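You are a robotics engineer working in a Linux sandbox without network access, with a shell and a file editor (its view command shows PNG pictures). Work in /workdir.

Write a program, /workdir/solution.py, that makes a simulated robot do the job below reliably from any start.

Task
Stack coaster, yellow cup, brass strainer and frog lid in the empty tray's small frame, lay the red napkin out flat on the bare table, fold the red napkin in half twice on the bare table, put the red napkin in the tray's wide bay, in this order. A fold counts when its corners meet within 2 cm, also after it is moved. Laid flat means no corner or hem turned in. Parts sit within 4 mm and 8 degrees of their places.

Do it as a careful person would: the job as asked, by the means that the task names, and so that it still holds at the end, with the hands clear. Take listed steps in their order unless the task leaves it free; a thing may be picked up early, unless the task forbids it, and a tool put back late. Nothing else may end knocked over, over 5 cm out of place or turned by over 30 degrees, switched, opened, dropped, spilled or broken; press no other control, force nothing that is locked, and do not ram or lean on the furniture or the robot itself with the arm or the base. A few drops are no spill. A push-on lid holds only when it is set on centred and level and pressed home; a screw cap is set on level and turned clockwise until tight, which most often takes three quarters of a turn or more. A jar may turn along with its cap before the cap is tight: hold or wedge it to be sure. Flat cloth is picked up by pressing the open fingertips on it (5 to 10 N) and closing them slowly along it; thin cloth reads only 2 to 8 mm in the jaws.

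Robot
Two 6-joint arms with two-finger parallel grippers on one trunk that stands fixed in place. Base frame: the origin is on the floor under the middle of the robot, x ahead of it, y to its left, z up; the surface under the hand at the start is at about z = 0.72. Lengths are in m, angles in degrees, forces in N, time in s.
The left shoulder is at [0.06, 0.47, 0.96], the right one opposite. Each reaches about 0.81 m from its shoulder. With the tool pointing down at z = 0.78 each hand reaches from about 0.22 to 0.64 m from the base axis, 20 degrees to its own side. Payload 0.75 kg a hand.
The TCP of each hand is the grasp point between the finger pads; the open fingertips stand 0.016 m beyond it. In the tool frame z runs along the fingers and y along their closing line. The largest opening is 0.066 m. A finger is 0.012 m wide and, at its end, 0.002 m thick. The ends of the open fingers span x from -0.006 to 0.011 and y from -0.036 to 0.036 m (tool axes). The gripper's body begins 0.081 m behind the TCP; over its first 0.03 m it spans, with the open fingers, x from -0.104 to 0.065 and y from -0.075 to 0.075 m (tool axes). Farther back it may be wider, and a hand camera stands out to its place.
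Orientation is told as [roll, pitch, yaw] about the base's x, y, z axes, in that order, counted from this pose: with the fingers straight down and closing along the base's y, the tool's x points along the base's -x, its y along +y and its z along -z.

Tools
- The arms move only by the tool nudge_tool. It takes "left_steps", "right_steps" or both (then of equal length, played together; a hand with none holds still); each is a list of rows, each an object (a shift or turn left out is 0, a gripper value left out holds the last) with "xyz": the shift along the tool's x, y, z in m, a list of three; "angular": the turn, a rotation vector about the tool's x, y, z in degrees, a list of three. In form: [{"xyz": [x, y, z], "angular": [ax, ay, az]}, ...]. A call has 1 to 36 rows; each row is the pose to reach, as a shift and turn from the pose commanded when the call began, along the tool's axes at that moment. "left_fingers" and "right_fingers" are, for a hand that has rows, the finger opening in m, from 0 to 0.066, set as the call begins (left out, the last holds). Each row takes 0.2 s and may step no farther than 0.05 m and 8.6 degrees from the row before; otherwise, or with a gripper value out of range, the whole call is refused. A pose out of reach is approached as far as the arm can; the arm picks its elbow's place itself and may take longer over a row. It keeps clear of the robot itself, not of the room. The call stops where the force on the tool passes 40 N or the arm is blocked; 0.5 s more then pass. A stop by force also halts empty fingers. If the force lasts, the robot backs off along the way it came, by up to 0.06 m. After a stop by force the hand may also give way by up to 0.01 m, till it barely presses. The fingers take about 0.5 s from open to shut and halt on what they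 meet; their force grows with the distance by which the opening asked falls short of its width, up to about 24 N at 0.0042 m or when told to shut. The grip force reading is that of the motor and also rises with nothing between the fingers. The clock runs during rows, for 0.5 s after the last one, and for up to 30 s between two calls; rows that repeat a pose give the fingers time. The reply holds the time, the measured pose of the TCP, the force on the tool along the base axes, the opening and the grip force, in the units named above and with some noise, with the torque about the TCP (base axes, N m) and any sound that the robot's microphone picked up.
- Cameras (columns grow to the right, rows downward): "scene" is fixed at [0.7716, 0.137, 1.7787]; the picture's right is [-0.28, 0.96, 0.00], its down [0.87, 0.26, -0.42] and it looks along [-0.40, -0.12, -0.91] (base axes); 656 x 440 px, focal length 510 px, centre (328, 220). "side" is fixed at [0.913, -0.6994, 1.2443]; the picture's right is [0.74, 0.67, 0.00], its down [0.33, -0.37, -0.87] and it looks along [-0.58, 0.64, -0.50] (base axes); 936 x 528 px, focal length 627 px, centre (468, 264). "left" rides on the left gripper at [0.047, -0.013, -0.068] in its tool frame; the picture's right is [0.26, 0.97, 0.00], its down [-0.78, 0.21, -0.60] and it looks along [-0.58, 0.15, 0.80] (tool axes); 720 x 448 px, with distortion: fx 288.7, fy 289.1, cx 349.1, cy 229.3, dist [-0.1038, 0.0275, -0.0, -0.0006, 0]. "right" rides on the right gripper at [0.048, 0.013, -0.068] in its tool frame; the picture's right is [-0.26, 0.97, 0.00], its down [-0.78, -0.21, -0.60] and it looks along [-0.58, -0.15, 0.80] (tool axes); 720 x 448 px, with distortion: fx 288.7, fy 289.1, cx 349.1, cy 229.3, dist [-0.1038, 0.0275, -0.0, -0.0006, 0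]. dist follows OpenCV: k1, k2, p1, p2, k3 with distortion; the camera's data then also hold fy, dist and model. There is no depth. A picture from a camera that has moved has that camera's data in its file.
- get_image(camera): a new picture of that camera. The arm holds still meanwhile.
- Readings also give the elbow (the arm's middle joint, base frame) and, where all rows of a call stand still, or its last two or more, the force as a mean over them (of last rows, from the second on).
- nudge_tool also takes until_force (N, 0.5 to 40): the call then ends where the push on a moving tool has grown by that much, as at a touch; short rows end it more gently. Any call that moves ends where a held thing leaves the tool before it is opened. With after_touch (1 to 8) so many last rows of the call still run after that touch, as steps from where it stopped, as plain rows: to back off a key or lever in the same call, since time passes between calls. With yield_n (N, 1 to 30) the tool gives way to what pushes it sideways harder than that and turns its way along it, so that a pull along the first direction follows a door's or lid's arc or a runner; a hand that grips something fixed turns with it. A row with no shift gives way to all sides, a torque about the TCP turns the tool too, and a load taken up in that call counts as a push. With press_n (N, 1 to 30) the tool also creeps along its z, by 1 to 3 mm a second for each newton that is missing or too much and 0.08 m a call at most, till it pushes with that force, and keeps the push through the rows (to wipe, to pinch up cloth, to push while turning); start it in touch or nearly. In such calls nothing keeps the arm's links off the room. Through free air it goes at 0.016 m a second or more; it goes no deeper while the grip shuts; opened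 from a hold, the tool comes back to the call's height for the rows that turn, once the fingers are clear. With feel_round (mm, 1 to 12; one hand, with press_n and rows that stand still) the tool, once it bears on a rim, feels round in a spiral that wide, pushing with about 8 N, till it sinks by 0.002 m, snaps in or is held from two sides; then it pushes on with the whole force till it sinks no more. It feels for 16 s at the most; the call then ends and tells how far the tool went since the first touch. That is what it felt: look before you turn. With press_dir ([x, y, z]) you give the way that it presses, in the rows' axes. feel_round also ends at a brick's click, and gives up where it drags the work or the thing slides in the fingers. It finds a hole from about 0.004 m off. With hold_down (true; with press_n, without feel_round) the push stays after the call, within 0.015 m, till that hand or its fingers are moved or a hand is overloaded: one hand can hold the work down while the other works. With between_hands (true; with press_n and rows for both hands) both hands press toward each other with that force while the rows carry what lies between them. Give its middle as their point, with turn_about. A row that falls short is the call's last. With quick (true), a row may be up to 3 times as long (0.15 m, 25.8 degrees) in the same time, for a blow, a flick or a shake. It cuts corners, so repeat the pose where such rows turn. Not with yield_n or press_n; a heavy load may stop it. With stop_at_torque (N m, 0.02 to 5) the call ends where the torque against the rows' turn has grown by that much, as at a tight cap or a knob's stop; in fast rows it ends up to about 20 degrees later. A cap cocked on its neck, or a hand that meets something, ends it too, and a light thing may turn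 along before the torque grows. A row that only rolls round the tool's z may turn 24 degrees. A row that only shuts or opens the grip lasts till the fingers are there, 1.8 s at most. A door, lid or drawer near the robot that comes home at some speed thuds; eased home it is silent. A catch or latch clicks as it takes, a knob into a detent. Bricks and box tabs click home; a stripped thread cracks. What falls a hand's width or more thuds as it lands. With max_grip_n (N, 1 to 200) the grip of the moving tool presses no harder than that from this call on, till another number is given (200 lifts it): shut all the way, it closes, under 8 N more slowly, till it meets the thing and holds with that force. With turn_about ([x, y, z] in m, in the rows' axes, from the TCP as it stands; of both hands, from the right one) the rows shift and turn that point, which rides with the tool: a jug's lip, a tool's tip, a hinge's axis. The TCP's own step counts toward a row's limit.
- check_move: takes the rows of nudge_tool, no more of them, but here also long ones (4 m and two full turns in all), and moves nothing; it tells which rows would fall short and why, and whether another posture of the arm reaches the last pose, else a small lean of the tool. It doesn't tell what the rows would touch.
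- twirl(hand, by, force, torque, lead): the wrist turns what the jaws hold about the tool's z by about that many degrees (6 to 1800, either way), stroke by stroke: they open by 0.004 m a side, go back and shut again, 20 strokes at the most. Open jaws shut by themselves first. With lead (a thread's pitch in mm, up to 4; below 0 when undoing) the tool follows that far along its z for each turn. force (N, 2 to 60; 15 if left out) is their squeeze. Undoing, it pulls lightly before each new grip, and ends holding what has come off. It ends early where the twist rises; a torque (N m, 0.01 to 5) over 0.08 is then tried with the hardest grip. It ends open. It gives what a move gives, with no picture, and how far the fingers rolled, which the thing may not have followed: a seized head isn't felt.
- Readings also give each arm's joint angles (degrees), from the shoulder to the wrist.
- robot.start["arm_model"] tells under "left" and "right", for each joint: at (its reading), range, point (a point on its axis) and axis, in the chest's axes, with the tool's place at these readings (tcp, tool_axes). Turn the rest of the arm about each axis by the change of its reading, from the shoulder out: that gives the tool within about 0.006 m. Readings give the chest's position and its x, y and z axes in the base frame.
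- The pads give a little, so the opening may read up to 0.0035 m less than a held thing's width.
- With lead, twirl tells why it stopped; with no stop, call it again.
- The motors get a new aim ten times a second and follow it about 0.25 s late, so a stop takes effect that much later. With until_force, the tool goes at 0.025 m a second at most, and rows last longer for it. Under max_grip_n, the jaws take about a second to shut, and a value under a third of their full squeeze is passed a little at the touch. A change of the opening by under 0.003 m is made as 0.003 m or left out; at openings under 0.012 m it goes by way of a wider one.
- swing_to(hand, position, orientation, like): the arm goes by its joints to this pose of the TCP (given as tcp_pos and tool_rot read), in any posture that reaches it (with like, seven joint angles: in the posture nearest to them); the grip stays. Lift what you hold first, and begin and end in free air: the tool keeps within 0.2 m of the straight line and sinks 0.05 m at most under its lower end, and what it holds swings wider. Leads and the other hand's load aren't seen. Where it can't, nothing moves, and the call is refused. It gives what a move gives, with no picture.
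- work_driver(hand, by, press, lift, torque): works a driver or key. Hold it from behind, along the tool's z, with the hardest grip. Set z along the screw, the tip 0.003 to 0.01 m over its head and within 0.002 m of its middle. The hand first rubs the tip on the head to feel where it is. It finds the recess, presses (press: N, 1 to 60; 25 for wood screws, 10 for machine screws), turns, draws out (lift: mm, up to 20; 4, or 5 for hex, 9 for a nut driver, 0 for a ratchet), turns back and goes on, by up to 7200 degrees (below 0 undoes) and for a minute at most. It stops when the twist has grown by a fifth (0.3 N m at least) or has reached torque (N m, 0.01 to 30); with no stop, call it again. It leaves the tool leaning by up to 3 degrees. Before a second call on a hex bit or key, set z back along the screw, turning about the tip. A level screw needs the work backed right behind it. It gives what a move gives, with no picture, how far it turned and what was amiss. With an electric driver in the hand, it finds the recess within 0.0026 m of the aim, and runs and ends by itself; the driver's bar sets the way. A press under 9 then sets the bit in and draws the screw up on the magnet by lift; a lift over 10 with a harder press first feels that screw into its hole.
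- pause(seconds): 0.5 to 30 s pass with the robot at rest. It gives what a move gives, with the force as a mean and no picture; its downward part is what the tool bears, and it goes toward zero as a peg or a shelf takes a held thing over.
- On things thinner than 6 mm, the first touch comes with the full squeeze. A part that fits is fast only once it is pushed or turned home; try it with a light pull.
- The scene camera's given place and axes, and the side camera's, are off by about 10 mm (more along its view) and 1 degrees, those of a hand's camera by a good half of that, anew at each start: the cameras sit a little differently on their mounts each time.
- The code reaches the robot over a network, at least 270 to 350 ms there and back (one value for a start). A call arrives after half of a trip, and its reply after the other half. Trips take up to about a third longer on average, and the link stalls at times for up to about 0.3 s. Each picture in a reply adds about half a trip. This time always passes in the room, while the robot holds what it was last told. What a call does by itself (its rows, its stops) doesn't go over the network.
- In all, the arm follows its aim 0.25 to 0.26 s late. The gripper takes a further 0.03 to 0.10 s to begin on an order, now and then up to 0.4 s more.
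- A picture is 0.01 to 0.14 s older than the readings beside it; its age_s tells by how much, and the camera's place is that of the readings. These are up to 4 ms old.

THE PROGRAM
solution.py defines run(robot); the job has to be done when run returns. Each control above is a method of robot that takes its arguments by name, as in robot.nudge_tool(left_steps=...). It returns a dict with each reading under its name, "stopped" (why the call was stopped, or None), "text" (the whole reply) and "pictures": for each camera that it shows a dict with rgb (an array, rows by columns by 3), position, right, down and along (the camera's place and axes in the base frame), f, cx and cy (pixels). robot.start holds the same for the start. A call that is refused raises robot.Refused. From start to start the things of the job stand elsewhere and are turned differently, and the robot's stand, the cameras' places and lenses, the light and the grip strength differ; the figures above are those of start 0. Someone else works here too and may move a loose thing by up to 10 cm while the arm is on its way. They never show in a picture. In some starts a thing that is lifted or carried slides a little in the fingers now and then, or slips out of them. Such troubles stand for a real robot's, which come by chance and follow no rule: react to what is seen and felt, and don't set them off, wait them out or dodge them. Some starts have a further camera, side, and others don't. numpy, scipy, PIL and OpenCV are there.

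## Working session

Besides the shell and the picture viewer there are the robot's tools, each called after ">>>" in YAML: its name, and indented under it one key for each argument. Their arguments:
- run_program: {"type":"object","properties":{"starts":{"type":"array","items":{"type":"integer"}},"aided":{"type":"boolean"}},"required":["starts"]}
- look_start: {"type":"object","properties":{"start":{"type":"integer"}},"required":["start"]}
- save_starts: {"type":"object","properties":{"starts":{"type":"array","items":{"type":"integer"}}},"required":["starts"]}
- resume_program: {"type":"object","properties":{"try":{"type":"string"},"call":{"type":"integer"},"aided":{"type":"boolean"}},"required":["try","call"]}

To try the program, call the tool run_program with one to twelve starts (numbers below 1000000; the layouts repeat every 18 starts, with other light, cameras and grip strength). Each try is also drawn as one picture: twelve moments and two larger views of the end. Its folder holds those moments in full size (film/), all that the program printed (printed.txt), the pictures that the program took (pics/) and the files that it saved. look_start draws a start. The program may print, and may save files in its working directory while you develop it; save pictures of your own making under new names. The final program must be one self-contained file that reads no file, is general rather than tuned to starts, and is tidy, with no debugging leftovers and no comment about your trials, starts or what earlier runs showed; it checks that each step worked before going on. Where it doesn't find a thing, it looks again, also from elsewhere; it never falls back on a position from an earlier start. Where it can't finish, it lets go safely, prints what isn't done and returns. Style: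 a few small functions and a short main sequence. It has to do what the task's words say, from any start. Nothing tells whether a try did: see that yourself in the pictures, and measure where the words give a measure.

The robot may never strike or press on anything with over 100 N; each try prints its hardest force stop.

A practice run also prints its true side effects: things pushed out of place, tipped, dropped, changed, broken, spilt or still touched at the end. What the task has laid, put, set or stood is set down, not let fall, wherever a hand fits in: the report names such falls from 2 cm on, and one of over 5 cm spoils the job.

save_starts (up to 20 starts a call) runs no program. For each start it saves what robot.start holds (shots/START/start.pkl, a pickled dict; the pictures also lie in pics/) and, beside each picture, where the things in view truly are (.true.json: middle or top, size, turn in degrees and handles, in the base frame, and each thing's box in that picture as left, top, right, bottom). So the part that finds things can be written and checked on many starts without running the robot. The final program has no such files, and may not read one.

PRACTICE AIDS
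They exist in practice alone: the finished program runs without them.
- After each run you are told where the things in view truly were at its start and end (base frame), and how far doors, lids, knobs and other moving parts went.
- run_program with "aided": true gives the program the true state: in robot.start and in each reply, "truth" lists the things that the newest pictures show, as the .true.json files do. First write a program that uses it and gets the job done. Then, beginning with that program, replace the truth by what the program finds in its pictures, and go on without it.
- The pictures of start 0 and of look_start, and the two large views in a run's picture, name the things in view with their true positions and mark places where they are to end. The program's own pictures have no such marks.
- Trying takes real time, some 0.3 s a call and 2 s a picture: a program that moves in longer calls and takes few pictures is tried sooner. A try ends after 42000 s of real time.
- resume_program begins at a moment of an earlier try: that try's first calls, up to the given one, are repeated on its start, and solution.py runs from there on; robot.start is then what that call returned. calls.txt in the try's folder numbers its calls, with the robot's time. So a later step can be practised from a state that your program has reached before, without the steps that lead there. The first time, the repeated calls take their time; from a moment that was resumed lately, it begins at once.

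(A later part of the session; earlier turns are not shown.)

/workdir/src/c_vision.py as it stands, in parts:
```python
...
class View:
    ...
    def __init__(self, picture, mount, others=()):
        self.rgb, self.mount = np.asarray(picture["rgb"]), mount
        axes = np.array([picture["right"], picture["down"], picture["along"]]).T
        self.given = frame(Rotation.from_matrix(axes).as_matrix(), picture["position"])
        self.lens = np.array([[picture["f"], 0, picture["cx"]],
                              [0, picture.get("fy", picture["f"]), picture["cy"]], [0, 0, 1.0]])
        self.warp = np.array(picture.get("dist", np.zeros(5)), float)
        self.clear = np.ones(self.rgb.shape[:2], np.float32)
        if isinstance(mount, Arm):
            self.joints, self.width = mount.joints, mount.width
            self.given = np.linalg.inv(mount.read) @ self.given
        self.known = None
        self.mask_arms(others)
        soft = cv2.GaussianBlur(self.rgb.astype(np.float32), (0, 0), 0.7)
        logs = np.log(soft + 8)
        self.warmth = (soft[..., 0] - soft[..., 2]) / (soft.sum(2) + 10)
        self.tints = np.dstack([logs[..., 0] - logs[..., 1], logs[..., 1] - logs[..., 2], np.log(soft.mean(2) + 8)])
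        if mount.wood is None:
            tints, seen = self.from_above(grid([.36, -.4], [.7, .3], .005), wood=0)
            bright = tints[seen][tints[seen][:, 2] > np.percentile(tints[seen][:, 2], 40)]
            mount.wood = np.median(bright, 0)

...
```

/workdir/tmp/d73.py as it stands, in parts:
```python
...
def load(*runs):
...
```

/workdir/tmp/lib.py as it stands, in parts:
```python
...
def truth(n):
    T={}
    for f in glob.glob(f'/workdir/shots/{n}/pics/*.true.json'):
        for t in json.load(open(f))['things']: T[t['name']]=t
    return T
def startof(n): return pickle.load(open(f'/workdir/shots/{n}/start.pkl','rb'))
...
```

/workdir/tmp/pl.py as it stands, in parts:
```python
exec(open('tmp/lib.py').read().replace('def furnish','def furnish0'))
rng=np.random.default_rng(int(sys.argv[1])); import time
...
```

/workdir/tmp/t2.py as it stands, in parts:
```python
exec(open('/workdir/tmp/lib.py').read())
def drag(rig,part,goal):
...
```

```bash
cd /workdir && cat dev/hooks.py dev/x7.py; cat build.sh r.sh res.sh show.sh
```

```text
# ---- dev hooks
import re, pickle, os, time, builtins, traceback
np.set_printoptions(precision=4,suppress=True,linewidth=200)
T0=time.time(); LOGF=open('dev.txt','w')
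def log(*a):
    print(*a,file=LOGF); LOGF.flush()
class Spy:
    def __init__(s,robot):
        s.r=robot; s.start=robot.start; s.Refused=robot.Refused; s.n=0; s.T={}; s.last=robot.start; s.see(robot.start); s.pics=[]
    def see(s,r):
        for t in r.get('truth',[]) or []: s.T[t['name']]=t
    def nudge_tool(s,**k):
        s.n+=1; r=s.r.nudge_tool(**k); s.see(r); s.last=r
        hs=[h for h in ('left','right') if h+'_steps' in k]
        log(f"#{s.n} t={r['t']} rt={time.time()-T0:.0f}",len(k[hs[0]+'_steps']),{a:b for a,b in k.items() if 'steps' not in a},*[f"{h[0]}:{r[h+'_tcp_pos']}{r[h+'_tool_rot']} F{r[h+'_force']} w{r[h+'_grip_width']}" for h in hs],r['stopped'] or '',[l for l in r['text'].split('\n') if not re.match(r't:|(left|right)_(tcp_pos|tool_rot|force|torque|grip_width|grip_force|joint angles|elbow):|chest |stops so|\w+ joints allow',l)] or '')
        return r
    def get_image(s,**k):
        s.n+=1; r=s.r.get_image(**k); s.see(r); log(f'#{s.n} pic',k)
        s.pics.append((s.n,k['camera'],{a:b for a,b in s.last.items() if a not in('pictures','arm_model')},{a:b for a,b in r['pictures'][k['camera']].items() if a!='rgb'},r.get('truth')))
        return r
    def __getattr__(s,a):
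        def f(**k):
            s.n+=1; r=getattr(s.r,a)(**k); log(f'#{s.n}',a,r['text'][:300] if a=='check_move' else ''); return r
        return f
def load_cal(rig,run):
    for arm in rig.arms:
        p=pickle.load(open(f'/workdir/{run}/p2_{arm.side}.pkl','rb'))[0]
        arm.error=np.r_[p[:6],p[18:21],p[6:12]]
        arm.error[4]+=p[16]*0.0
def nap(R,*cams):
    for c in cams or ['scene']: R.get_image(camera=c)
    t=R.T['red napkin']; log('NAP',t['own_corners'],t['lies_open'],t['top_z']); return np.array(t['own_corners'])
JL=[]
_move=Rig.move
def _spy_move(self,*st,**k):
    pre={a:(a.joints.copy(),a.play.copy()) for a in st[0]}; ok=_move(self,*st,**k)
    for a,g in st[-1].items():
        log('   miss',a.side[0],((a.tip-g[:3,3])*1000).round(1))
    return ok
Rig.move=_spy_move
def devrig(robot,run='runs/003_start0',start=0):
    R=Spy(robot)
    if 'arm_model' not in R.start:
        log('no arm model'); R.start=dict(R.start); R.start['arm_model']=pickle.load(open(f'/workdir/shots/{start}/start.pkl','rb'))['arm_model']
    rig=Rig(R)
    if run: load_cal(rig,run)
    import glob,json
    T={t['name']:t for f in glob.glob(f'/workdir/shots/{start}/pics/*.true.json') for t in json.load(open(f))['things']}
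    t=np.array(T['guest tray']['centre']); d=T['bamboo dish']; room=rig.room
    room.put('tray',t,[.095,.14,.008]); room.put('stack',[t[0],t[1]-.0915,.775],[.026,.026,.055])
    room.put('dish',d['centre'],[.086,.086,.011],d['yaw']); room.put('crate',[t[0]+.115+.2,t[1]+.04+.2,.875],[.2,.2,.155])
    return R,rig
def diag(c,i):
    d=unit(unit((c[i-1]-c[i])*[1,1,0])+unit((c[(i+1)%4]-c[i])*[1,1,0])); return d
def sides(c): return (norm((c-np.roll(c,-1,0))[:,:2])*1000).round(), (norm((c-np.roll(c,2,0))[:2,:2])*1000).round()
def hview(R,arm): return View(R.get_image(camera=arm.side)['pictures'][arm.side],arm)
def redpts(v,h=.002):
    t=v.tints-v.mount.wood; m=((t[...,0]-t[...,1]>.3)&(v.rgb[...,0]>50)&(t[...,1]<.05)).astype(np.uint8); m=cv2.morphologyEx(m,cv2.MORPH_OPEN,np.ones((3,3)))
    cs=cv2.findContours(m,cv2.RETR_EXTERNAL,cv2.CHAIN_APPROX_NONE)[0]
    return v.ground(max(cs,key=cv2.contourArea)[:,0],h)
def popq():
    L=open('/workdir/dev/q.txt').read().strip().split('\n'); open('/workdir/dev/q.txt','w').write('\n'.join(L[1:])+'\n'); log('RES Q',L[0]); return eval(L[0])
EDGE=.011; FLOOR={'left':.0005,'right':.005}
def cpose(p,yaw,lean):
    g=hand_pose(np.zeros(3),yaw,lean); return shifted(g,np.array(p)-apply(g,[EDGE,0,0]))
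def spose(a,corner,yaw,lean,bite,z=0):
    for le in np.arange(lean,61,2.):
        inn=min(.017,.003/np.tan(np.radians(max(le,1))))
        g=cpose(at_height(np.array([corner[0],corner[1],0])+toward(yaw)*(bite-inn),FLOOR[a.side]+z),yaw,le)
        if norm(apply(g,[0,0,-.216])-a.shoulder)<.572: return g
    log('RES FAR',a.side,corner,yaw,z); return g
def up(G,z): return {a:shifted(g,UP*z) for a,g in G.items()}
def dsweep(R,rig,G,w=.05,press=6,pic=False,**k):
    rig.move(up(G,.06),up(G,.02),grip=w); rig.move(up(G,-.001),speed=.05,free=False)
    for a,g in G.items():
        d0=(a.tip-g[:3,3])*1000
        rig.press(a,press,3); d1=(a.tip-g[:3,3])*1000
        if pic: R.get_image(camera=a.side)
        rig.press(a,press,2,0)
        log('RES sweep',a.side,d0.round(),d1.round(),((a.tip-g[:3,3])*1000).round(),'w',a.width)
        if pic: R.get_image(camera=a.side)
    return all(a.width>.0006 for a in G)
def pair(rig,mid,psi,half,z,lean,bite=.023,spread=45):
    """poses that put the held corners at mid +- half across heading psi"""
    mid=np.array([mid[0],mid[1],0]); le=lean if np.ndim(lean) else (lean,lean)
    return {a:spose(a,mid+s*half*toward(psi+90),psi-s*spread,l,bite,z) for a,s,l in zip(rig.arms,(1,-1),le)}
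def seecorner(R,a,guess,yaw,h=.004,r=.05):
    P=redpts(hview(R,a),h); P=P[norm((P-guess)[:,:2])<r]; p=P[np.argmin(P@toward(yaw))]; log('RES see',a.side,((p-guess)*1000).round()[:2]); return p
def scenepts(R):
    return redpts(View(R.get_image(camera='scene')['pictures']['scene'],Stand()))
def span(rig): return norm(rig.left.tip-rig.right.tip)
def rpose(a,p,yaw,lean):
    """nearest pose in reach"""
    best=None
    for dy in (0,10,-10,20,-20,30,-30,40,-40):
        for le in np.arange(lean,50,3.):
            g=hand_pose(p,yaw+dy,le)
            if norm(apply(g,[0,0,-.216])-a.shoulder)<.57:
                cost=abs(dy)+1.2*(le-lean)
                if best is None or cost<best[0]: best=(cost,g)
                break
    if best is None: log('RES FAR',a.side,p); return g
    return best[1]
def tips(rig,mid,psi,half,z,lean,spread=45):
    return {a:rpose(a,at_height(np.array([*mid[:2],0])+s*half*toward(psi+90),z+FLOOR[a.side]),psi-s*spread,lean) for a,s in zip(rig.arms,(1,-1))}
def spread4(c): return (max(norm(a-b) for a in c for b in c)*1000).round(), ((c-c.mean(0))*1000).round().tolist()
def tilted(tip,yaw,to,tilt):
    """heading yaw, fingers tilted toward heading `to`"""
    return frame(turn(-toward(to+90)*np.radians(tilt))@hand_pose(tip,yaw)[:3,:3],tip)
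def mm(v): return (np.asarray(v)*1000).round().astype(int).tolist()
def loc(v,psi): return mm(np.asarray(v)@level([0,0,0],psi)[:3,:3])
def show(P):
    z=P[:3,2]; return f"hd{heading(P[:3,1])-90:.0f} t{np.degrees(np.arccos(min(1,-z[2]))):.0f}>{heading(z):.0f}"
_ease=Rig.ease
def _spy_ease(self,st,*a,**k):
    e,w=_ease(self,st,*a,**k); log('RES STRAIN' if w>.003 else '   ease',round(w*1000,1),[show(p) for p in e[-1].values()]); return e,w
Rig.ease=_spy_ease
def rolled(a,low,h,tilt,w,cam=1):
    """lower fingertip at low, pointing toward heading h"""
    v=toward(h)*np.cos(np.radians(tilt))+UP*np.sin(np.radians(tilt))
    return tilted(np.array(low)+v*(w/2+.002),h+90*cam,h,tilt)
NAMES={'guest tray':TRAY,'bamboo dish':DISH,'wooden coaster':COASTER,'yellow guest cup':CUP,'brass strainer':STRAINER,'frog lid':LID}

TN={v:k for k,v in NAMES.items()}; SPY=[]
def tfoot(th):
    t=SPY[0].T.get(TN[th]); return np.array([*t['centre'][:2],t['foot_top_z'][0]]) if t else np.full(3,np.nan)
def trel(th):
    """true foot relative to the true seat"""
    t=SPY[0].T.get(TN[th]); return mm(tfoot(th)-tfoot(TRAY)-[0,-.094,SEAT[th]]),t.get('tilt'),round(wrap(t['yaw']+90,180),1) if th is COASTER else ''
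def wrapfn(name,after):
    f=globals()[name]
    def g(*a,**k):
        try: r=f(*a,**k)
        except Trouble as e: log('RES',name,'Trouble',e); raise
        try: after(r,*a,**k)
        except Exception: log('RES hookerr',traceback.format_exc()[-300:])
        return r
    globals()[name]=g
def dump(R): pickle.dump(({k:v for k,v in R.start.items() if k!='pictures'},R.pics),open('log.pkl','wb'))
def grips(rig,mid,psi,half,z,lean=10,spread=45):
    return {a:hand_pose(at_height(np.array([*mid[:2],0])+s*half*toward(psi+90),z+FLOOR[a.side]),psi-s*spread,lean) for a,s in zip(rig.arms,(1,-1))}
def f1a(R,rig,mid=(.435,.10),psi1=-85,far=(.15,.10),**k):
    L,A=rig.arms; c=nap(R); psi=psi1
    if not dsweep(R,rig,{L:spose(L,c[1],-45,10,.023),A:spose(A,c[2],45,10,.023)}): raise Trouble
    H=.121; rig.steer(grips(rig,[.32,0],0,.116,.04))
    mid=np.array([*mid,0]); P=lambda s,z:grips(rig,mid+toward(psi)*s,psi,H,z)
    rig.steer(grips(rig,[.33,0],0,H,.18),grips(rig,[.35,0],psi/6,H,.29),*[grips(rig,[.35+.07*f,.1*f*f],psi*f,H,.29) for f in (.33,.5,.67,.83)],P(-.06,.28),free=False)
    rig.steer(P(-.05,.245),P(0,.22),P(.09,.20),P(*far),speed=.1,free=False); nap(R,'side'); log('RES f1a',R.n)
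def f1b(R,rig,over=0.002,lat=0,H=.121,arc=((.135,.105),(.095,.095),(.06,.073),(.033,.043)),**k):
    L,A=rig.arms; c=nap(R); mid=(c[0]+c[3])/2*[1,1,0]; psi=heading(c[0]-c[3])-90; mid=mid-toward(psi+90)*lat
    P=lambda s,z:grips(rig,mid+toward(psi)*s,psi,H,z)
    for s_,z in arc:
        rig.steer(P(s_-over,z),speed=.08,free=False)
    c2=nap(R); log('RES arc',loc(c2[0]-c[0],psi),loc(c2[3]-c[3],psi),c2[0],c2[3]); c=c2; mid=(c[0]+c[3])/2*[1,1,0]; psi=heading(c[0]-c[3])-90
    rig.steer(P(.014-over,.014),speed=.04,free=False)
    rig.stay(rig.arms,1,.045); rig.steer(up(now(rig.arms),.05),speed=.08); c=nap(R,'side')
    log('RES f1',R.n,'L',loc(c[1]-c[0],psi),'R',loc(c[2]-c[3],psi),sides(c)[0],c[0],c[3])
FIX=(0,4,4,4)
def k2a(R,rig,tilt=35,deep=.004,along=.018,wM=.03,lift=.04,hd=-50,tiltD=42,**k):
    L,A=rig.arms; c=nap(R); D=c[3]*[1,1,0]; psi=heading(c[0]-c[3]); u=toward(psi); n=toward(psi+90); M=D-n*.135
    P=lambda d,z:rolled(A,at_height(M+u*along+n*d,FLOOR['right']+z),psi+90,tilt,wM,1)
    rig.steer(up(now(rig.arms),.06),give=FREE); rig.steer({A:hand_pose(at_height(M-n*.04,.13),psi+90,10)},give=FREE)
    rig.steer({L:rolled(L,at_height(D+n*.02,.09),psi+hd,tiltD,.03,-1),A:P(-.02,.06)},grip=wM,give=FREE)
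    pts=redpts(hview(R,A),.004); q=(pts-D)@level([0,0,0],psi)[:3,:3]; edge=np.median(q[(q[:,0]>.015)&(q[:,0]<.04)&(q[:,1]<-.1),1]); end=np.median(q[(q[:,1]<edge+.03)&(q[:,1]>edge+.008)&(q[:,0]<.03),0])
    M=D+u*end+n*edge; log('RES M',mm([end,edge]),psi)
    rig.steer({A:P(-.012,.02)},{A:P(-.012,.001)},speed=.06,give=FIX); rig.settle({A:P(-.012,.001)},tries=1)
    rig.move({A:P(deep,.001)},speed=.04); R.get_image(camera='right'); rig.stay([A],1,0); c2=nap(R,'right'); log('RES pinch',A.width,'T-B',loc(c[2]-c[3],psi),loc(c2[2]-c2[3],psi))
    rig.move({A:shifted(A.pose,UP*lift+n*.006)},speed=.06); c2=nap(R,'left','side'); log('RES k2a',R.n,loc(c2[2]-D,psi),loc(c2[3]-D,psi),'tip',loc(A.tip-D,psi))
def k2b(R,rig,enter=.07,ins=.02,stop=.018,wD=.034,hd=-50,tiltD=42,**k):
    L,A=rig.arms; c=nap(R); D=c[3]*[1,1,0]; psi=heading(c[0]-c[3]); u=toward(psi); n=toward(psi+90)
    P=lambda s,t,z=.001:rolled(L,at_height(D+u*s-n*t,FLOOR['left']+z),psi+hd,tiltD,wD,-1)
    rig.steer({L:P(-.02,enter-.02,.03)},{L:P(-.012,enter-.012)},grip=wD,speed=.08,give=FIX); R.get_image(camera='left')
    rig.steer({L:P(ins,enter)},speed=.05,give=FIX); R.get_image(camera='left')
    rig.steer({L:P(ins,stop+.015)},{L:P(ins-.006,stop)},speed=.04,give=FIX); c2=nap(R,'left'); log('RES slid',loc(c2[2]-D,psi),loc(c2[3]-D,psi))
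    rig.stay([L],1,0); c2=nap(R,'left','side'); log('RES k2b',R.n,L.width,'in hand',loc(c2[2]-L.tip,psi),loc(c2[3]-L.tip,psi),'tips',loc(L.tip-D,psi),loc(A.tip-D,psi))
def findM(R,A,D,psi):
    pts=redpts(hview(R,A),.004); q=(pts-D)@level([0,0,0],psi)[:3,:3]; edge=np.median(q[(q[:,0]>.015)&(q[:,0]<.04)&(q[:,1]<-.1),1]); end=np.median(q[(q[:,1]<edge+.03)&(q[:,1]>edge+.008)&(q[:,0]<.03),0])
    log('RES M',mm([end,edge]),psi); return D+toward(psi)*end+toward(psi+90)*edge
def m2a(R,rig,tilt=35,deep=.009,along=.02,wM=.03,bite=.024,drag=.055,leanD=30,**k):
    L,A=rig.arms; c=nap(R); D=c[3]*[1,1,0]; psi=heading(c[0]-c[3]); u=toward(psi); n=toward(psi+90); M=D-n*.135
    P=lambda d,z:rolled(A,at_height(M+u*along+n*d,FLOOR['right']+z),psi+90,tilt,wM,1)
    G={L:spose(L,D,psi-45,leanD,bite)}
    rig.steer(up(now(rig.arms),.06),give=FREE); rig.steer({A:hand_pose(at_height(M-n*.04,.13),psi+90,10)},give=FREE)
    rig.steer({L:up(G,.07)[L],A:P(-.02,.06)},grip=wM,give=FREE); M=findM(R,A,D,psi)
    rig.steer({A:P(-.012,.02)},{A:P(-.012,.001)},speed=.06,give=FIX); rig.settle({A:P(-.012,.001)},tries=1)
    rig.move({A:P(deep,.001)},speed=.04); rig.stay([A],1,0); R.get_image(camera='right'); log('RES pinch',A.width)
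    dsweep(R,rig,G,.064); c=nap(R,'left'); log('RES tips T,B in hand',loc(c[2]-L.tip,psi),loc(c[3]-L.tip,psi),'tips',loc(L.tip-D,psi),loc(A.tip-D,psi))
    S=now(rig.arms); rig.steer(up(S,.025),{a:shifted(g,UP*.09-u*drag) for a,g in S.items()},speed=.08,free=False)
    c=nap(R,'side'); log('RES m2a',R.n,'free',c[0],c[1],'held',loc(c[2]-L.tip,psi),loc(c[3]-L.tip,psi),'tips',loc(L.tip-c[0],psi),loc(A.tip-c[0],psi))
def m2b(R,rig,psi=15,zrel=.022,short=.03,latL=-.012,span_=.10,pitch=30,op=.03,yawD=90,wipe=0,arc=((.19,.105,.2),(.135,.108,.5),(.095,.098,.7),(.062,.076,.87),(.04,.048,1)),**k):
    L,A=rig.arms; c=nap(R); T=(c[0]+c[1])/2*[1,1,0]; u=toward(psi); n=toward(psi+90)
    def P(s,z,f=1):
        return {L:hand_pose(at_height(T-u*s+n*latL,z),psi-45+yawD*f,30-(30+pitch)*f),
                A:tilted(at_height(T-u*(s+.006)+n*(latL-span_),z+FLOOR['right']),psi+180-180*f,psi+90,35+15*np.sin(np.pi*f))}
    rig.steer(*[P(*a) for a in arc[:2]],speed=.08,free=False); nap(R,'side')
    rig.steer(*[P(*a) for a in arc[2:]],speed=.08,free=False); c2=nap(R,'side'); log('RES free moved',loc(c2[0]-c[0],psi)); T=(c2[0]+c2[1])/2*[1,1,0]
    rig.steer(P(short,zrel),speed=.04,free=False)
    c=nap(R,'side'); E=lambda c:[loc(c[i]-at_height(T,0),psi) for i in range(4)]; log('RES held',R.n,E(c),[show(a.pose) for a in rig.arms])
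    rig.stay([A],1,.03); rig.steer({A:shifted(A.pose,-n*.025+UP*.025)},{A:hand_pose(at_height(T-n*.25-u*.1,.14),psi,0)},speed=.1,give=FREE); c=nap(R,'side'); log('RES M open',E(c))
    rig.stay([L],1,op); c=nap(R,'side'); log('RES open',E(c))
    rig.steer({L:shifted(L.pose,toward(psi+45)*.025+UP*.01)},speed=.06)
    rig.steer(up(now([L]),.06),speed=.08); c=nap(R,'left','side'); log('RES f2',R.n,E(c),spread4(c)[0])
def pat(R,rig,psi=15,inn=.012,**k):
    L,A=rig.arms; c=nap(R); T=c[3]*[1,1,0]-toward(psi+45)*inn; G=rig.ease([{L:hand_pose(at_height(T,.012),psi+45,0)}],HELD,0)[0][0]
    rig.steer(up(G,.04),grip=0.012); rig.move(G,speed=.05,free=False); rig.press(L,4,4); z=L.tip[2]; rig.steer(up(G,.07)); c=nap(R,'left','side'); log('RES pat',R.n,z,spread4(c))
def ca(R,rig,psi=15,bite=.022,leanC=0,**k):
    L,A=rig.arms; c=nap(R); T=c.mean(0)*[1,1,0]; d=toward(psi+45); T=T+d*(max((c-T)@d)-.002)
    G=rig.ease([{L:hand_pose(at_height(T-d*bite,FLOOR['left']),psi+45,leanC)}],LEVEL,.064)[0][0]; log('RES pose',show(G[L]))
    dsweep(R,rig,G,.064); c=nap(R,'left'); log('RES in hand',[loc(p-L.tip,psi+45) for p in c])
    g=L.pose; rig.steer({L:shifted(g,UP*.04)},{L:shifted(g,UP*.13-d*.03)},{L:shifted(g,UP*.22-d*.07)},free=False); c=nap(R,'side'); log('RES hang',R.n,spread4(c)[0],L.width)
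def cb(R,rig,zrel=.015,op=.04,**k):
    L,A=rig.arms; B=np.array([.385,.364,0]); d=toward(-45); P=lambda s,z,le=15:{L:hand_pose(at_height(B+d*(s-.095),z+.006),-45,le)}
    rig.steer({L:shifted(L.pose,UP*.09)},P(.06,.31),P(-.03,.22,0),free=False); nap(R,'side')
    rig.steer(P(-.02,.17,0),P(.02,.145),P(.08,.115),P(.135,.055,25),speed=.1,free=False); nap(R,'side'); rig.steer(P(.165,zrel,25),speed=.05,free=False); c=nap(R,'side'); log('RES held',spread4(c),show(L.pose))
    rig.stay([L],1,op); rig.steer(up(now([L]),.06),speed=.08); rig.steer(P(0,.15,0)); c=nap(R,'left','side'); log('RES bay',R.n,spread4(c),mm(c.mean(0)-B),R.T['red napkin'])
def run(robot):
    R,rig=devrig(robot); q=popq()
    for s in q['do'].split(): globals()[s](R,rig,**q)
#!/bin/sh
# usage: build.sh [dev main]; without argument: the final program
cd /workdir
if [ -n "$1" ]; then cat src/*.py dev/hooks.py "$@" > solution.py; else cat src/*.py > solution.py; fi
python3 -m py_compile solution.py && wc -l solution.py
#!/bin/sh
cd /workdir; for r in $(ls -d runs/* | tail -$1); do echo $r; grep -E "^RES|Error|Trouble|blocked|out of reach" $r/dev.txt $r/printed.txt -h | cut -c1-240; done; python3 tmp/cr.py "$@"
#!/bin/sh
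# res.sh N [pattern of pics] [n pics per run] [cols] [width]: results of the last N runs
cd /workdir; f=""
for r in $(ls -d runs/* | tail -$1); do echo $r; grep -E "^RES|Error|Trouble" $r/dev.txt $r/printed.txt -h | cut -c1-220; f="$f $(ls $r/pics/*.png | grep -E "${2:-side|left|right}" | tail -${3:-3})"; done
python3 tmp/mont.py ${4:-3} ${5:-480} $f
#!/bin/sh
# show.sh [n pics] [cols] [width] [grep pattern]: last run's log and pictures
cd /workdir; r=$(ls -d runs/* | tail -1); echo $r
grep -E "${4:-.}" $r/dev.txt | cut -c1-200
python3 tmp/mont.py ${2:-3} ${3:-520} $(ls $r/pics/*.png | tail -${1:-9})
```

```bash
cd /workdir && ls runs | tail -50 | tr '\n' ' '; for r in 042 043; do echo "--- $r"; n=$(grep -n "^def spread4\|^def sides\|^def tips\|^def rpose" runs/${r}_start0/solution.py | tail -1 | cut -d: -f1); tail -45 runs/${r}_start0/solution.py; grep -E "^RES|^NAP" runs/${r}_start0/dev.txt | cut -c1-260; done
```

```text
055_start0 056_start0 057_start0 058_start0 059_start0 060_start0 061_start0 062_start0 063_start0 064_start0 065_start0 066_start0 067_start0 068_start0 069_start0 069_start1 069_start12 069_start13 069_start16 069_start2 069_start3 069_start4 069_start5 069_start7 069_start8 069_start9 070_start0 070_start1 070_start12 070_start2 070_start4 070_start9 071_start0 071_start1 071_start4 072_start1 072_start4 073_start0 073_start1 073_start12 073_start2 073_start4 073_start9 074_start1 074_start10 074_start15 074_start2 074_start6 074_start8 074_start9 --- 042
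    go(rig,{a:shifted(g,UP*.06) for a,g in G.items()},{a:shifted(g,UP*.025) for a,g in G.items()},grip=w); rig.settle({a:shifted(g,UP*.025) for a,g in G.items()},.002,1)
    go(rig,{a:shifted(a.aim,UP*-.027) for a,g in G.items()},speed=.06)
    for a,g in G.items():
        d0=(a.tip-g[:3,3])*1000
        rig.send({a:[a.sent]*3},None,dict(press_n=press,press_dir=down(a))); d1=(a.tip-g[:3,3])*1000
        if pic: R.get_image(camera=a.side)
        rig.send({a:[a.sent]*2},0,dict(press_n=press,press_dir=down(a)))
        log('RES sweep',a.side,d0.round(),d1.round(),((a.tip-g[:3,3])*1000).round(),'w',a.width)
        if pic: R.get_image(camera=a.side)
    return all(a.width>.0006 for a in G)
def pair(rig,mid,psi,half,z,lean,bite=.023,spread=45):
    """poses that put the held corners at mid +- half across heading psi"""
    mid=np.array([mid[0],mid[1],0]); le=lean if np.ndim(lean) else (lean,lean)
    return {a:spose(a,mid+s*half*toward(psi+90),psi-s*spread,l,bite,z) for a,s,l in zip(rig.arms,(1,-1),le)}
def seecorner(R,a,guess,yaw,h=.004,r=.05):
    P=redpts(hview(R,a),h); P=P[norm((P-guess)[:,:2])<r]; p=P[np.argmin(P@toward(yaw))]; log('RES see',a.side,((p-guess)*1000).round()[:2]); return p
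def cfold(R,rig,mid,psi,half,lean,bite,targets,lift,spread=45):
    mid=np.array([*mid,0]); P=lambda s,z,l=lean:pair(rig,mid+toward(psi)*s,psi,half,z,l,bite,spread)
    go(rig,*lift,P(-.04,.29),speed=.14); nap(R,'side')
    go(rig,P(0,.245),P(.06,.195),P(.115,.12),speed=.1); c=nap(R,'side')
    T=targets(c); mid=(T[0]+T[1])/2*[1,1,0]; psi=heading(T[0]-T[1])-90; log('RES free',T,psi,norm(T[0]-T[1]))
    Q=lambda z:{a:spose(a,t,psi-s*spread,l,bite,z) for a,t,s,l in zip(rig.arms,T,(1,-1),np.broadcast_to(lean,2))}
    go(rig,P(.065,.105),P(.025,.07),Q(.035),speed=.08); c=nap(R,'side','left','right')
    T=targets(c); log('RES free',T)
    go(rig,Q(.012),speed=.05); rig.settle(Q(.007),.002,2); c=nap(R); log('RES at',[((a.tip-g[:3,3])*1000).round() for a,g in Q(0).items()])
    rig.fingers(rig.arms,.014,1); nap(R)
    go(rig,{a:shifted(a.aim,UP*.05) for a in rig.arms},speed=.06); rig.fingers(rig.arms,.05,1); nap(R,'left','right')
    return mid,psi
def run(robot):
    R,rig=devrig(robot); L,A=rig.arms
    rig.fingers([L],.05,1,max_grip_n=200)
    c=nap(R); mid=np.array([.401,-.297,c[0,2]]); d=unit(mid-c[0])
    g=tpinch(R,rig,A,c[0]+d*.04,heading(-d),0,.04,7,.005)
    rig.move({A:[shifted(g,UP*.05),hand_pose([.39,-.16,.775],115,10),hand_pose([.43,.04,.76],95,32),hand_pose([.435,.07,.73],95,35)]},speed=.1)
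    rig.send({A:[A.sent]*3},None,dict(press_n=5,press_dir=down(A))); rig.send({A:[A.sent]*1},.05,dict(press_n=5,press_dir=down(A)))
    rig.move({A:[hand_pose([.42,.04,.82],95,30),hand_pose([.25,-.25,.90],45,0)]},speed=.18); c=nap(R,'scene')
    if not sweep(R,rig,{L:spose(L,c[1],heading(diag(c,1)),10,.023)},pic=True): return
    rig.move({L:[shifted(L.aim,UP*.04),spose(L,[.31,.08],-45,10,.023,.035)]},speed=.1); c=nap(R,'scene')
    if not sweep(R,rig,{A:spose(A,c[2],heading(diag(c,2)),0,.023)},pic=True): return
    rig.move({A:[shifted(A.aim,UP*.04)]},speed=.08)
    P=lambda x,z,l,h=.135:pair(rig,[x,0],0,h,z,l)
    go(rig,P(.37,.15,15,.125),P(.49,.31,45),P(.59,.30,55),speed=.14); nap(R,'side')
    go(rig,P(.55,.22,45),P(.34,.03,10),P(.30,.015,10),P(.295,.003,10),speed=.1); nap(R)
    rig.fingers([L,A],.045,2)
    go(rig,P(.295,.06,10)); c=nap(R,'left','right','side'); log('RES',sides(c))
NAP [[0.318, -0.228, 0.749], [0.323, -0.365, 0.748], [0.481, -0.365, 0.725], [0.466, -0.215, 0.73]] 0.31 0.766
NAP [[0.439, 0.118, 0.725], [0.252, -0.052, 0.721], [0.417, -0.255, 0.725], [0.416, -0.139, 0.721]] 0.71 0.751
RES sweep left [ 2. -3. -0.] [ 3. -3. -1.] [ 4. -1. -1.] w 0.0019
NAP [[0.459, 0.124, 0.724], [0.308, 0.085, 0.753], [0.291, -0.178, 0.721], [0.414, -0.137, 0.721]] 0.62 0.759
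RES sweep right [-2. -1. -1.] [-2. -1. -1.] [ 4. -5. -1.] w 0.0019
NAP [[0.63, 0.155, 0.791], [0.594, 0.134, 1.015], [0.599, -0.11, 1.015], [0.605, -0.109, 0.774]] 0.19 1.034
NAP [[0.56, 0.156, 0.729], [0.298, 0.134, 0.734], [0.298, -0.119, 0.726], [0.506, -0.109, 0.721]] 0.89 0.738
NAP [[0.56, 0.154, 0.732], [0.297, 0.135, 0.721], [0.301, -0.125, 0.721], [0.505, -0.109, 0.721]] 0.91 0.738
RES (array([264., 260., 205., 269.]), array([381., 321.]))
--- 043
        inn=min(.017,.003/np.tan(np.radians(max(le,1))))
        g=cpose(at_height(np.array([corner[0],corner[1],0])+toward(yaw)*(bite-inn),FLOOR[a.side]+z),yaw,le)
        if norm(apply(g,[0,0,-.216])-a.shoulder)<.572: return g
    log('RES FAR',a.side,corner,yaw,z); return g
def sweep(R,rig,G,w=.05,press=6,pic=False):
    go(rig,{a:shifted(g,UP*.06) for a,g in G.items()},{a:shifted(g,UP*.025) for a,g in G.items()},grip=w); rig.settle({a:shifted(g,UP*.025) for a,g in G.items()},.002,1)
    go(rig,{a:shifted(a.aim,UP*-.027) for a,g in G.items()},speed=.06)
    for a,g in G.items():
        d0=(a.tip-g[:3,3])*1000
        rig.send({a:[a.sent]*3},None,dict(press_n=press,press_dir=down(a))); d1=(a.tip-g[:3,3])*1000
        if pic: R.get_image(camera=a.side)
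        rig.send({a:[a.sent]*2},0,dict(press_n=press,press_dir=down(a)))
        log('RES sweep',a.side,d0.round(),d1.round(),((a.tip-g[:3,3])*1000).round(),'w',a.width)
        if pic: R.get_image(camera=a.side)
    return all(a.width>.0006 for a in G)
def pair(rig,mid,psi,half,z,lean,bite=.023,spread=45):
    """poses that put the held corners at mid +- half across heading psi"""
    mid=np.array([mid[0],mid[1],0]); le=lean if np.ndim(lean) else (lean,lean)
    return {a:spose(a,mid+s*half*toward(psi+90),psi-s*spread,l,bite,z) for a,s,l in zip(rig.arms,(1,-1),le)}
def seecorner(R,a,guess,yaw,h=.004,r=.05):
    P=redpts(hview(R,a),h); P=P[norm((P-guess)[:,:2])<r]; p=P[np.argmin(P@toward(yaw))]; log('RES see',a.side,((p-guess)*1000).round()[:2]); return p
def cfold(R,rig,mid,psi,half,lean,bite,targets,lift,spread=45):
    mid=np.array([*mid,0]); P=lambda s,z,l=lean:pair(rig,mid+toward(psi)*s,psi,half,z,l,bite,spread)
    go(rig,*lift,P(-.04,.29),speed=.14); nap(R,'side')
    go(rig,P(-.02,.245),P(.05,.22),P(.09,.17),P(.115,.12),speed=.1); c=nap(R,'side')
    T=targets(c); mid=(T[0]+T[1])/2*[1,1,0]; psi=heading(T[0]-T[1])-90; log('RES free',T,psi,norm(T[0]-T[1]))
    Q=lambda z:{a:spose(a,t,psi-s*spread,l,bite,z) for a,t,s,l in zip(rig.arms,T,(1,-1),np.broadcast_to(lean,2))}
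    go(rig,P(.065,.105),P(.025,.07),Q(.035),speed=.08); c=nap(R,'side','left','right')
    T=targets(c); log('RES free',T)
    go(rig,Q(.012),speed=.05); rig.settle(Q(.007),.002,2); c=nap(R); log('RES at',[((a.tip-g[:3,3])*1000).round() for a,g in Q(0).items()])
    rig.fingers(rig.arms,.014,1); nap(R)
    go(rig,{a:shifted(a.aim,UP*.05) for a in rig.arms},speed=.06); rig.fingers(rig.arms,.05,1); nap(R,'left','right')
    return mid,psi
def run(robot):
    R,rig=devrig(robot); L,A=rig.arms
    P=lambda x,z,l,h=.135:pair(rig,[x,0],0,h,z,l)
    go(rig,P(.585,.245,50),P(.50,.215,35),P(.42,.16,20),P(.35,.08,10),P(.305,.025,10),P(.295,.003,10),speed=.1); nap(R)
    rig.fingers([L,A],.045,1)
    go(rig,P(.295,.06,10)); c=nap(R,'side'); log('RES',sides(c))
    if sides(c)[0].min()<245: return
    if not sweep(R,rig,{L:spose(L,c[1],-45,10,.023),A:spose(A,c[2],45,10,.023)}): return
    H=.132
    lift=[pair(rig,[.30,0],0,H,.05,10),pair(rig,[.33,0],0,H,.18,10),pair(rig,[.34,.02],-15,H,.29,10)]
    mid,psi=cfold(R,rig,[.362,.035],-30,H,10,.023,lambda c:(c[0],c[3]),lift)
    go(rig,pair(rig,mid,psi,H,.14,10),{L:hand_pose([.30,.15,.90],-40,0),A:hand_pose([.24,-.22,.88],45,0)}); c=nap(R,'scene','side'); log('RES err',(c[1]-c[0])*1000,(c[2]-c[3])*1000)
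NAP [[0.565, 0.16, 0.731], [0.305, 0.134, 0.738], [0.313, -0.121, 0.73], [0.581, -0.113, 0.732]] 0.94 0.74
NAP [[0.566, 0.159, 0.732], [0.305, 0.141, 0.721], [0.315, -0.127, 0.721], [0.581, -0.113, 0.731]] 0.95 0.734
RES (array([262., 268., 266., 272.]), array([381., 375.]))
RES sweep left [ 2. -0. -2.] [ 2. -1. -2.] [-4. -8. -2.] w 0.0016
RES sweep right [ 2. -0. -1.] [ 2. -0. -1.] [ 3.  2. -1.] w 0.0014
NAP [[0.429, 0.166, 0.774], [0.397, 0.166, 1.007], [0.263, -0.057, 1.014], [0.299, -0.07, 0.771]] 0.16 1.023
NAP [[0.449, 0.151, 0.728], [0.536, 0.085, 0.839], [0.397, -0.132, 0.848], [0.328, -0.094, 0.721]] 0.5 0.857
RES free (array([0.449, 0.151, 0.728]), array([ 0.328, -0.094,  0.721])) -26.283732098066444 0.27334044706190114
NAP [[0.443, 0.153, 0.727], [0.45, 0.146, 0.745], [0.33, -0.087, 0.766], [0.331, -0.095, 0.721]] 0.48 0.775
RES free (array([0.443, 0.153, 0.727]), array([ 0.331, -0.095,  0.721]))
NAP [[0.441, 0.154, 0.728], [0.446, 0.147, 0.731], [0.333, -0.091, 0.735], [0.333, -0.096, 0.721]] 0.48 0.744
RES at [array([-1., -2.,  7.]), array([2., 3., 8.])]
NAP [[0.442, 0.157, 0.724], [0.452, 0.154, 0.721], [0.349, -0.088, 0.722], [0.334, -0.096, 0.721]] 0.51 0.74
NAP [[0.442, 0.157, 0.724], [0.453, 0.154, 0.721], [0.33, -0.077, 0.728], [0.334, -0.096, 0.721]] 0.51 0.739
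NAP [[0.442, 0.157, 0.724], [0.453, 0.154, 0.721], [0.33, -0.077, 0.728], [0.334, -0.096, 0.721]] 0.51 0.739
RES err [11. -3. -3.] [-4. 19.  7.]
```

```bash
cd /workdir && cat tmp/lib.py tmp/cr.py tmp/mont.py; python3 - <<'E'
import json,glob
t=json.load(open(glob.glob('/workdir/shots/0/pics/*scene*.true.json')[0]))
for x in t['things']: print(x)
print({k:v for k,v in t.items() if k!='things'})
E
```

```text
import sys; sys.path.insert(0,"/workdir/tmp")
import pickle,sys,json,glob,time
for f in sorted(glob.glob('/workdir/src/*.py')): exec(compile(open(f).read(),f,'exec'))
np.set_printoptions(precision=3,suppress=True,linewidth=200)
def truth(n):
    T={}
    for f in glob.glob(f'/workdir/shots/{n}/pics/*.true.json'):
        for t in json.load(open(f))['things']: T[t['name']]=t
    return T
def startof(n): return pickle.load(open(f'/workdir/shots/{n}/start.pkl','rb'))
def furnish(room,T):
    t=np.array(T['guest tray']['centre']); d=T['bamboo dish']
    room.put('tray',t,[.095,.14,.008]); room.put('stack',[t[0],t[1]-.0915,.775],[.026,.026,.055])
    room.put('dish',d['centre'],[.086,.086,.011],d['yaw']); room.put('crate',[t[0]+.115+.2,t[1]+.04+.2,.875],[.2,.2,.155])
NAMES={'guest tray':TRAY,'bamboo dish':DISH,'wooden coaster':COASTER,'yellow guest cup':CUP,'brass strainer':STRAINER,'frog lid':LID}
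def tpose(t):
    return level([*t['centre'][:2],t['foot_top_z'][0] if 'foot_top_z' in t else TABLE],t['yaw']+90)
def draw(view,things,im=None,s=1):
    im=cv2.resize(view.rgb[...,::-1].copy(),None,fx=s,fy=s,interpolation=cv2.INTER_CUBIC) if im is None else im
    for th in things:
        p=view.project(apply(th.pose,th.hull))
        if np.abs(p).max()<3000: cv2.polylines(im,[cv2.convexHull(((p+.5)*s*16-8).astype(np.int32))],True,(0,255,0),1,cv2.LINE_AA,4)
    return im
from mont import mont
from PIL import Image
class Fake:
    def __init__(s,start): s.start=start
def loadrun(run):
    start,P=pickle.load(open(run+'/log.pkl','rb')); rig=Rig(Fake(start)); V=[]; T={t['name']:t for t in start.get('truth',[])}
    F=sorted([f for f in glob.glob(run+'/pics/*.png') if '/000_' not in f],key=lambda f:int(f.split('/')[-1].split('_')[0]))[-len(P):]
    for (n,cam,last,pic,tr),f in zip(P,F):
        for a in rig.arms: a.note(last)
        T.update({t['name']:t for t in tr or []})
        m=rig.stand if cam=='scene' else getattr(rig,cam,None)
        if m is None: continue
        v=View({**pic,'rgb':np.array(Image.open(f).convert('RGB'))},m,[a for a in rig.arms if a is not m]); v.n=n; v.f=f; v.T=dict(T); V.append(v)
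    return rig,V,T
import sys,glob
from PIL import Image,ImageDraw
# cr.py NRUNS NPICS COLS [pattern] [width]: last pictures; side cropped to the work area
n,k,cols=map(int,sys.argv[1:4]); pat=sys.argv[4].split('|') if len(sys.argv)>4 else ['side']; w=int(sys.argv[5]) if len(sys.argv)>5 else 480; h=int(w*.66)
fs=[f for r in sorted(glob.glob('runs/*'))[-n:] for f in [f for f in sorted(glob.glob(r+'/pics/*.png'),key=lambda f:int(f.split('/')[-1].split('_')[0])) if any(p in f.split('/')[-1] for p in pat)][-k:]]
W=Image.new('RGB',(w*cols,h*((len(fs)+cols-1)//cols)))
for i,f in enumerate(fs):
    im=Image.open(f); im=im.crop((410,130,770,368)) if 'side' in f else im.crop((120,60,640,403)) if 'scene' not in f else im
    im=im.resize((w,h),Image.LANCZOS); ImageDraw.Draw(im).text((2,2),f[5:8]+' '+f.split('/')[-1][:-4],fill=(0,255,0)); W.paste(im,(w*(i%cols),h*(i//cols)))
W.save('tmp/v.png')
import sys,cv2,numpy as np,glob,os
def mont(files,out,cols=2,w=720):
    ims=[]
    for f in files:
        im=cv2.imread(f) if isinstance(f,str) else f
        h=int(w*448/720); s=min(w/im.shape[1],h/im.shape[0])
        im=cv2.resize(im,None,fx=s,fy=s,interpolation=cv2.INTER_AREA if s<1 else cv2.INTER_CUBIC)
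        c=np.zeros((h,w,3),np.uint8); c[:min(h,im.shape[0]),:min(w,im.shape[1])]=im[:h,:w]
        if isinstance(f,str): cv2.putText(c,os.path.basename(f)[:-4],(5,18),0,0.55,(0,255,0),2)
        ims.append(c)
    while len(ims)%cols: ims.append(ims[0]*0)
    cv2.imwrite(out,np.vstack([np.hstack(ims[i:i+cols]) for i in range(0,len(ims),cols)]))
if __name__=='__main__':
    mont(sys.argv[3:],'/workdir/tmp/v.png',int(sys.argv[1]),int(sys.argv[2]))
{'name': 'wooden coaster', 'centre': [0.597, 0.286, 0.728], 'size': [0.054, 0.08, 0.017], 'yaw': 164.0, 'tilt': 0, 'foot_top_z': [0.72, 0.737], 'box': [413, 350, 460, 395]}
{'name': 'yellow guest cup', 'centre': [0.587, 0.156, 0.745], 'size': [0.055, 0.055, 0.05], 'yaw': 103.0, 'tilt': 0, 'foot_top_z': [0.72, 0.77], 'box': [362, 332, 390, 362]}
{'name': 'brass strainer', 'centre': [0.428, 0.124, 0.736], 'size': [0.052, 0.052, 0.032], 'yaw': 94.0, 'tilt': 0, 'foot_top_z': [0.72, 0.752], 'box': [367, 259, 392, 284]}
{'name': 'frog lid', 'centre': [0.366, 0.035, 0.737], 'size': [0.052, 0.052, 0.035], 'yaw': -45.0, 'tilt': 0, 'foot_top_z': [0.72, 0.755], 'box': [335, 228, 359, 249]}
{'name': 'red napkin', 'centre': [0.399, -0.296, 0.738], 'corners': [[0.481, -0.365, 0.725], [0.466, -0.215, 0.73], [0.32, -0.225, 0.735], [0.323, -0.365, 0.748]], 'top_z': 0.766, 'own_corners': [[0.318, -0.228, 0.749], [0.323, -0.365, 0.748], [0.481, -0.365, 0.725], [0.466, -0.215, 0.73]], 'lies_open': 0.31, 'box': [167, 176, 246, 249]}
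{'name': 'bare table', 'top': [0.493, 0.04, 0.72], 'size': [0.58, 0.476], 'yaw': -90.0}
{'name': "tray's wide bay", 'top': [0.385, 0.364, 0.726], 'size': [0.178, 0.176], 'yaw': -90.0}
{'name': 'guest tray', 'centre': [0.385, 0.32, 0.728], 'size': [0.28, 0.19, 0.016], 'yaw': -90.0, 'tilt': 0, 'foot_top_z': [0.72, 0.736], 'box': [399, 225, 542, 336]}
{'name': 'bamboo dish', 'centre': [0.401, -0.297, 0.731], 'size': [0.17, 0.17, 0.022], 'yaw': -86.0, 'tilt': 0, 'foot_top_z': [0.72, 0.742], 'box': [159, 177, 247, 253]}
{'name': 'spare wooden slat', 'centre': [0.692, 0.385, 0.886], 'size': [0.011, 0.07, 0.27], 'yaw': -90.0, 'tilt': 15, 'foot_top_z': [0.746, 1.025], 'box': [480, 406, 534, 440]}
{'name': 'white-rimmed tasting cup', 'centre': [0.795, 0.153, 0.754], 'size': [0.081, 0.069, 0.052], 'yaw': -160.0, 'tilt': 0, 'foot_top_z': [0.728, 0.78], 'box': [340, 431, 354, 440]}
{'time_s': 0.0}
```

View /workdir/start0/pics/000_scene.png

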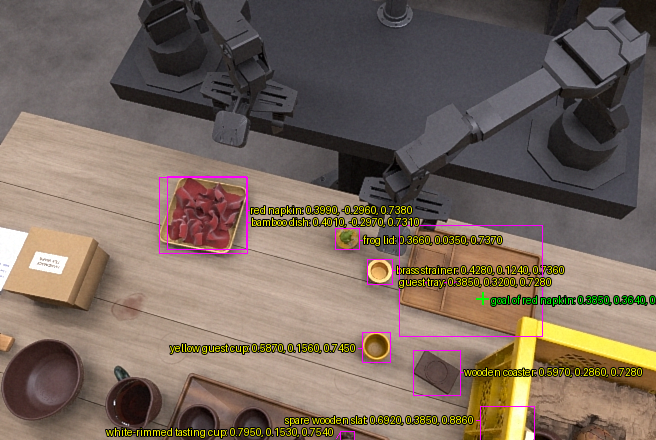

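```bash
cd /workdir
cat tmp/d73.py; cat tmp/pl.py; python3 - <<'E'
import sys; sys.path.insert(0,'/workdir/tmp')
exec(open('/workdir/tmp/lib.py').read().replace('def furnish','def furnish0'))
for n in range(18):
    T=truth(n); s=startof(n); p=s['pictures']['scene']
    print(n,T['guest tray']['centre'][:2],T['bamboo dish']['centre'][:2],T['bamboo dish']['yaw'],np.round(p['position'],2),np.round(p['along'],2),round(p['f']),'side' in s['pictures'])
E
```

```text
exec(open('tmp/lib.py').read().replace('def furnish','def furnish0'))
import re
np.set_printoptions(precision=1)
TN={v:k for k,v in NAMES.items()}
def tf(v,th): t=v.T[TN[th]]; return np.array([*t['centre'][:2],t['foot_top_z'][0] if t['tilt']<1 and 'foot_top_z' in t else t['centre'][2]-t['size'][2]/2])
D=[]
def load(*runs):
  for run in runs:
    rig,V,T=loadrun(run); E,P=pickle.load(open(run+'/cal.pkl','rb'))
    for a,e in zip((*rig.arms,rig.stand),E): a.error=e
    off=P[0][:3,3]-tf(V[0],TRAY); txt=open(run+'/dev.txt').read()
    for u,v in zip(V[14:],V[15:]):
        m=re.search(rf'#{v.n} pic.*\nRES +(inhand|there|seated)',txt)
        if not m: continue
        name=re.findall(r'RES take (\w+)',txt[:m.start()])[-1] if m.group(1)!='there' else (re.findall(r'RES (?:take|drag) (\w+)',txt[m.start():])+['coaster'])[0]
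        th=([p for p in PARTS if p.name==name]+[COASTER])[0]
        if TN[th] in v.T: D.append((th,m.group(1),[u,v] if m.group(1)=='seated' else [v],level(tf(v,th)+off,v.T[TN[th]]['yaw']+90),v.T[TN[th]]['tilt']))
def trial(th,model,kinds=('inhand','there','seated'),maxtilt=2,spread=np.array([.004,.004,.003,.04,.04,.03]),ims=None,noise=.0015,reaches=(20,12,8,5,3)):
    rng=np.random.default_rng(0); out=[]
    for kind in kinds:
        R=[]
        for t,k,vs,pose,tilt in D:
            if t is not th or k!=kind or tilt>maxtilt: continue
            model.put(shifted(pose,rng.normal(0,noise,3)),spread); s=model.fit(vs,reaches)
            R.append(np.r_[(model.place-pose[:3,3])*1000,np.degrees(model.error[3:5]),s*10])
            if ims is not None: ims+=[draw(v,[model]) for v in vs]
        out.append(f'{kind} n{len(R)} {np.mean(R,0)} sd {np.std(R,0)[:5]}')
    return '\n    '.join(out)
def crop(v,pose,model,r=110,s=3):
    model.put(pose); c=v.project(pose[:3,3]+UP*model.height); im=draw(v,[model],s=s); im=cv2.copyMakeBorder(im,r*s,r*s,r*s,r*s,0)
    x,y=(c*s).astype(int)+r*s; return im[y-r*s:y+r*s,x-r*s:x+r*s]
if __name__=='__main__':
    load('runs/073_start0','runs/073_start4','runs/073_start12')
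    rows=[]
    for th in PARTS:
        print(th.name,trial(th,th))
        if th is not COASTER:
            H=[d for d in D if d[0] is th and d[1]=='inhand']; S=[d for d in D if d[0] is th and d[1]=='seated']; Q=[d for d in D if d[0] is th and d[1]=='there']
            rows.append(np.hstack([cv2.resize(crop(d[2][-1],d[3],th,r),(400,400),interpolation=cv2.INTER_AREA) for d,r in((Q[1],110),(H[1],120),(H[-1],120),(S[0],60))]))
    cv2.imwrite('tmp/v.png',np.vstack(rows))
exec(open('tmp/lib.py').read().replace('def furnish','def furnish0'))
rng=np.random.default_rng(int(sys.argv[1])); import time
def setup(n):
    T=truth(n); rig=Rig(Fake(startof(n)))
    if 'guest tray' not in T: T['guest tray']={'centre':np.array(T["tray's wide bay"].get('centre',T["tray's wide bay"].get('top')))-[0,.044,0],'yaw':-90}
    for k,th in NAMES.items(): th.put(tpose(T[k]))
    room=rig.room; room.put("tray", TRAY.place + UP * .008, [*TRAY.half, .008], TRAY.yaw); room.put("dish", DISH.place + UP * .011, [*DISH.half, .011], DISH.yaw)
    room.put('crate',at_height(TRAY.place+[.144+.2,.031+.2,0],.155),np.array([.2,.2,.155])+.003)
    for a,s in zip(rig.arms,(1,-1)): a.joints=a.solve(hand_pose([.16,.22*s,.97],-70*s),a.joints)[0]
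    for p in PARTS: mark(rig,p)
    return rig
class Got(Exception): pass
def look(self,arm=None): raise Got()
def nop(self,*a,**k): return True
Rig.look=look; Rig.move=nop
for n in range(int(sys.argv[1]),18,2):
    out=[]
    try: setup(n)
    except Exception as e: print(n,'skip',e); continue
    for k in range(6):
        rig=setup(n); del rig.room.boxes['coaster']; P=COASTER.pose
        while k:
            COASTER.put(shifted(P,toward(rng.uniform(0,360))*rng.uniform(.03,.1)))
            if rig.room.top_near(COASTER.place,.055)==TABLE and COASTER.place[0]<TRAY.place[0]+.305: break
        t0=time.time()
        if plan_grip(rig,COASTER,COASTER.pose,seat(COASTER))[0]<NO_WAY: out.append('.'); continue
        try: bring_nearer(rig,COASTER)
        except Got: out.append(f'drag{time.time()-t0:.0f}s')
        except Trouble as e: out.append(f'FAIL{(COASTER.place-TRAY.place)[:2].round(2)}{COASTER.yaw:.0f} {str(e)[:9]}')
    print(n,*out)
0 [0.385, 0.32] [0.401, -0.297] -86.0 [0.77 0.14 1.78] [-0.4  -0.12 -0.91] 510 True
1 [0.385, 0.32] [0.41, -0.265] -77.0 [0.62 0.02 1.83] [-0.15 -0.02 -0.99] 584 True
2 [0.485, 0.37] [0.53, -0.273] -83.0 [0.51 0.3  1.83] [ 0.01 -0.23 -0.97] 400 True
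3 [0.435, 0.37] [0.471, -0.211] -82.0 [0.59 0.1  1.85] [-0.08 -0.04 -1.  ] 604 True
4 [0.385, 0.32] [0.427, -0.33] -101.0 [ 0.62 -0.03  1.82] [-0.22  0.01 -0.98] 521 True
5 [0.385, 0.42] [0.419, -0.262] -97.0 [0.84 0.15 2.15] [-0.32 -0.03 -0.95] 604 True
6 [0.335, 0.32] [0.421, -0.285] -80.0 [ 0.69 -0.08  2.15] [-0.24  0.05 -0.97] 604 TrueTraceback (most recent call last):
  File "<stdin>", line 5, in <module>
KeyError: 'guest tray'
```

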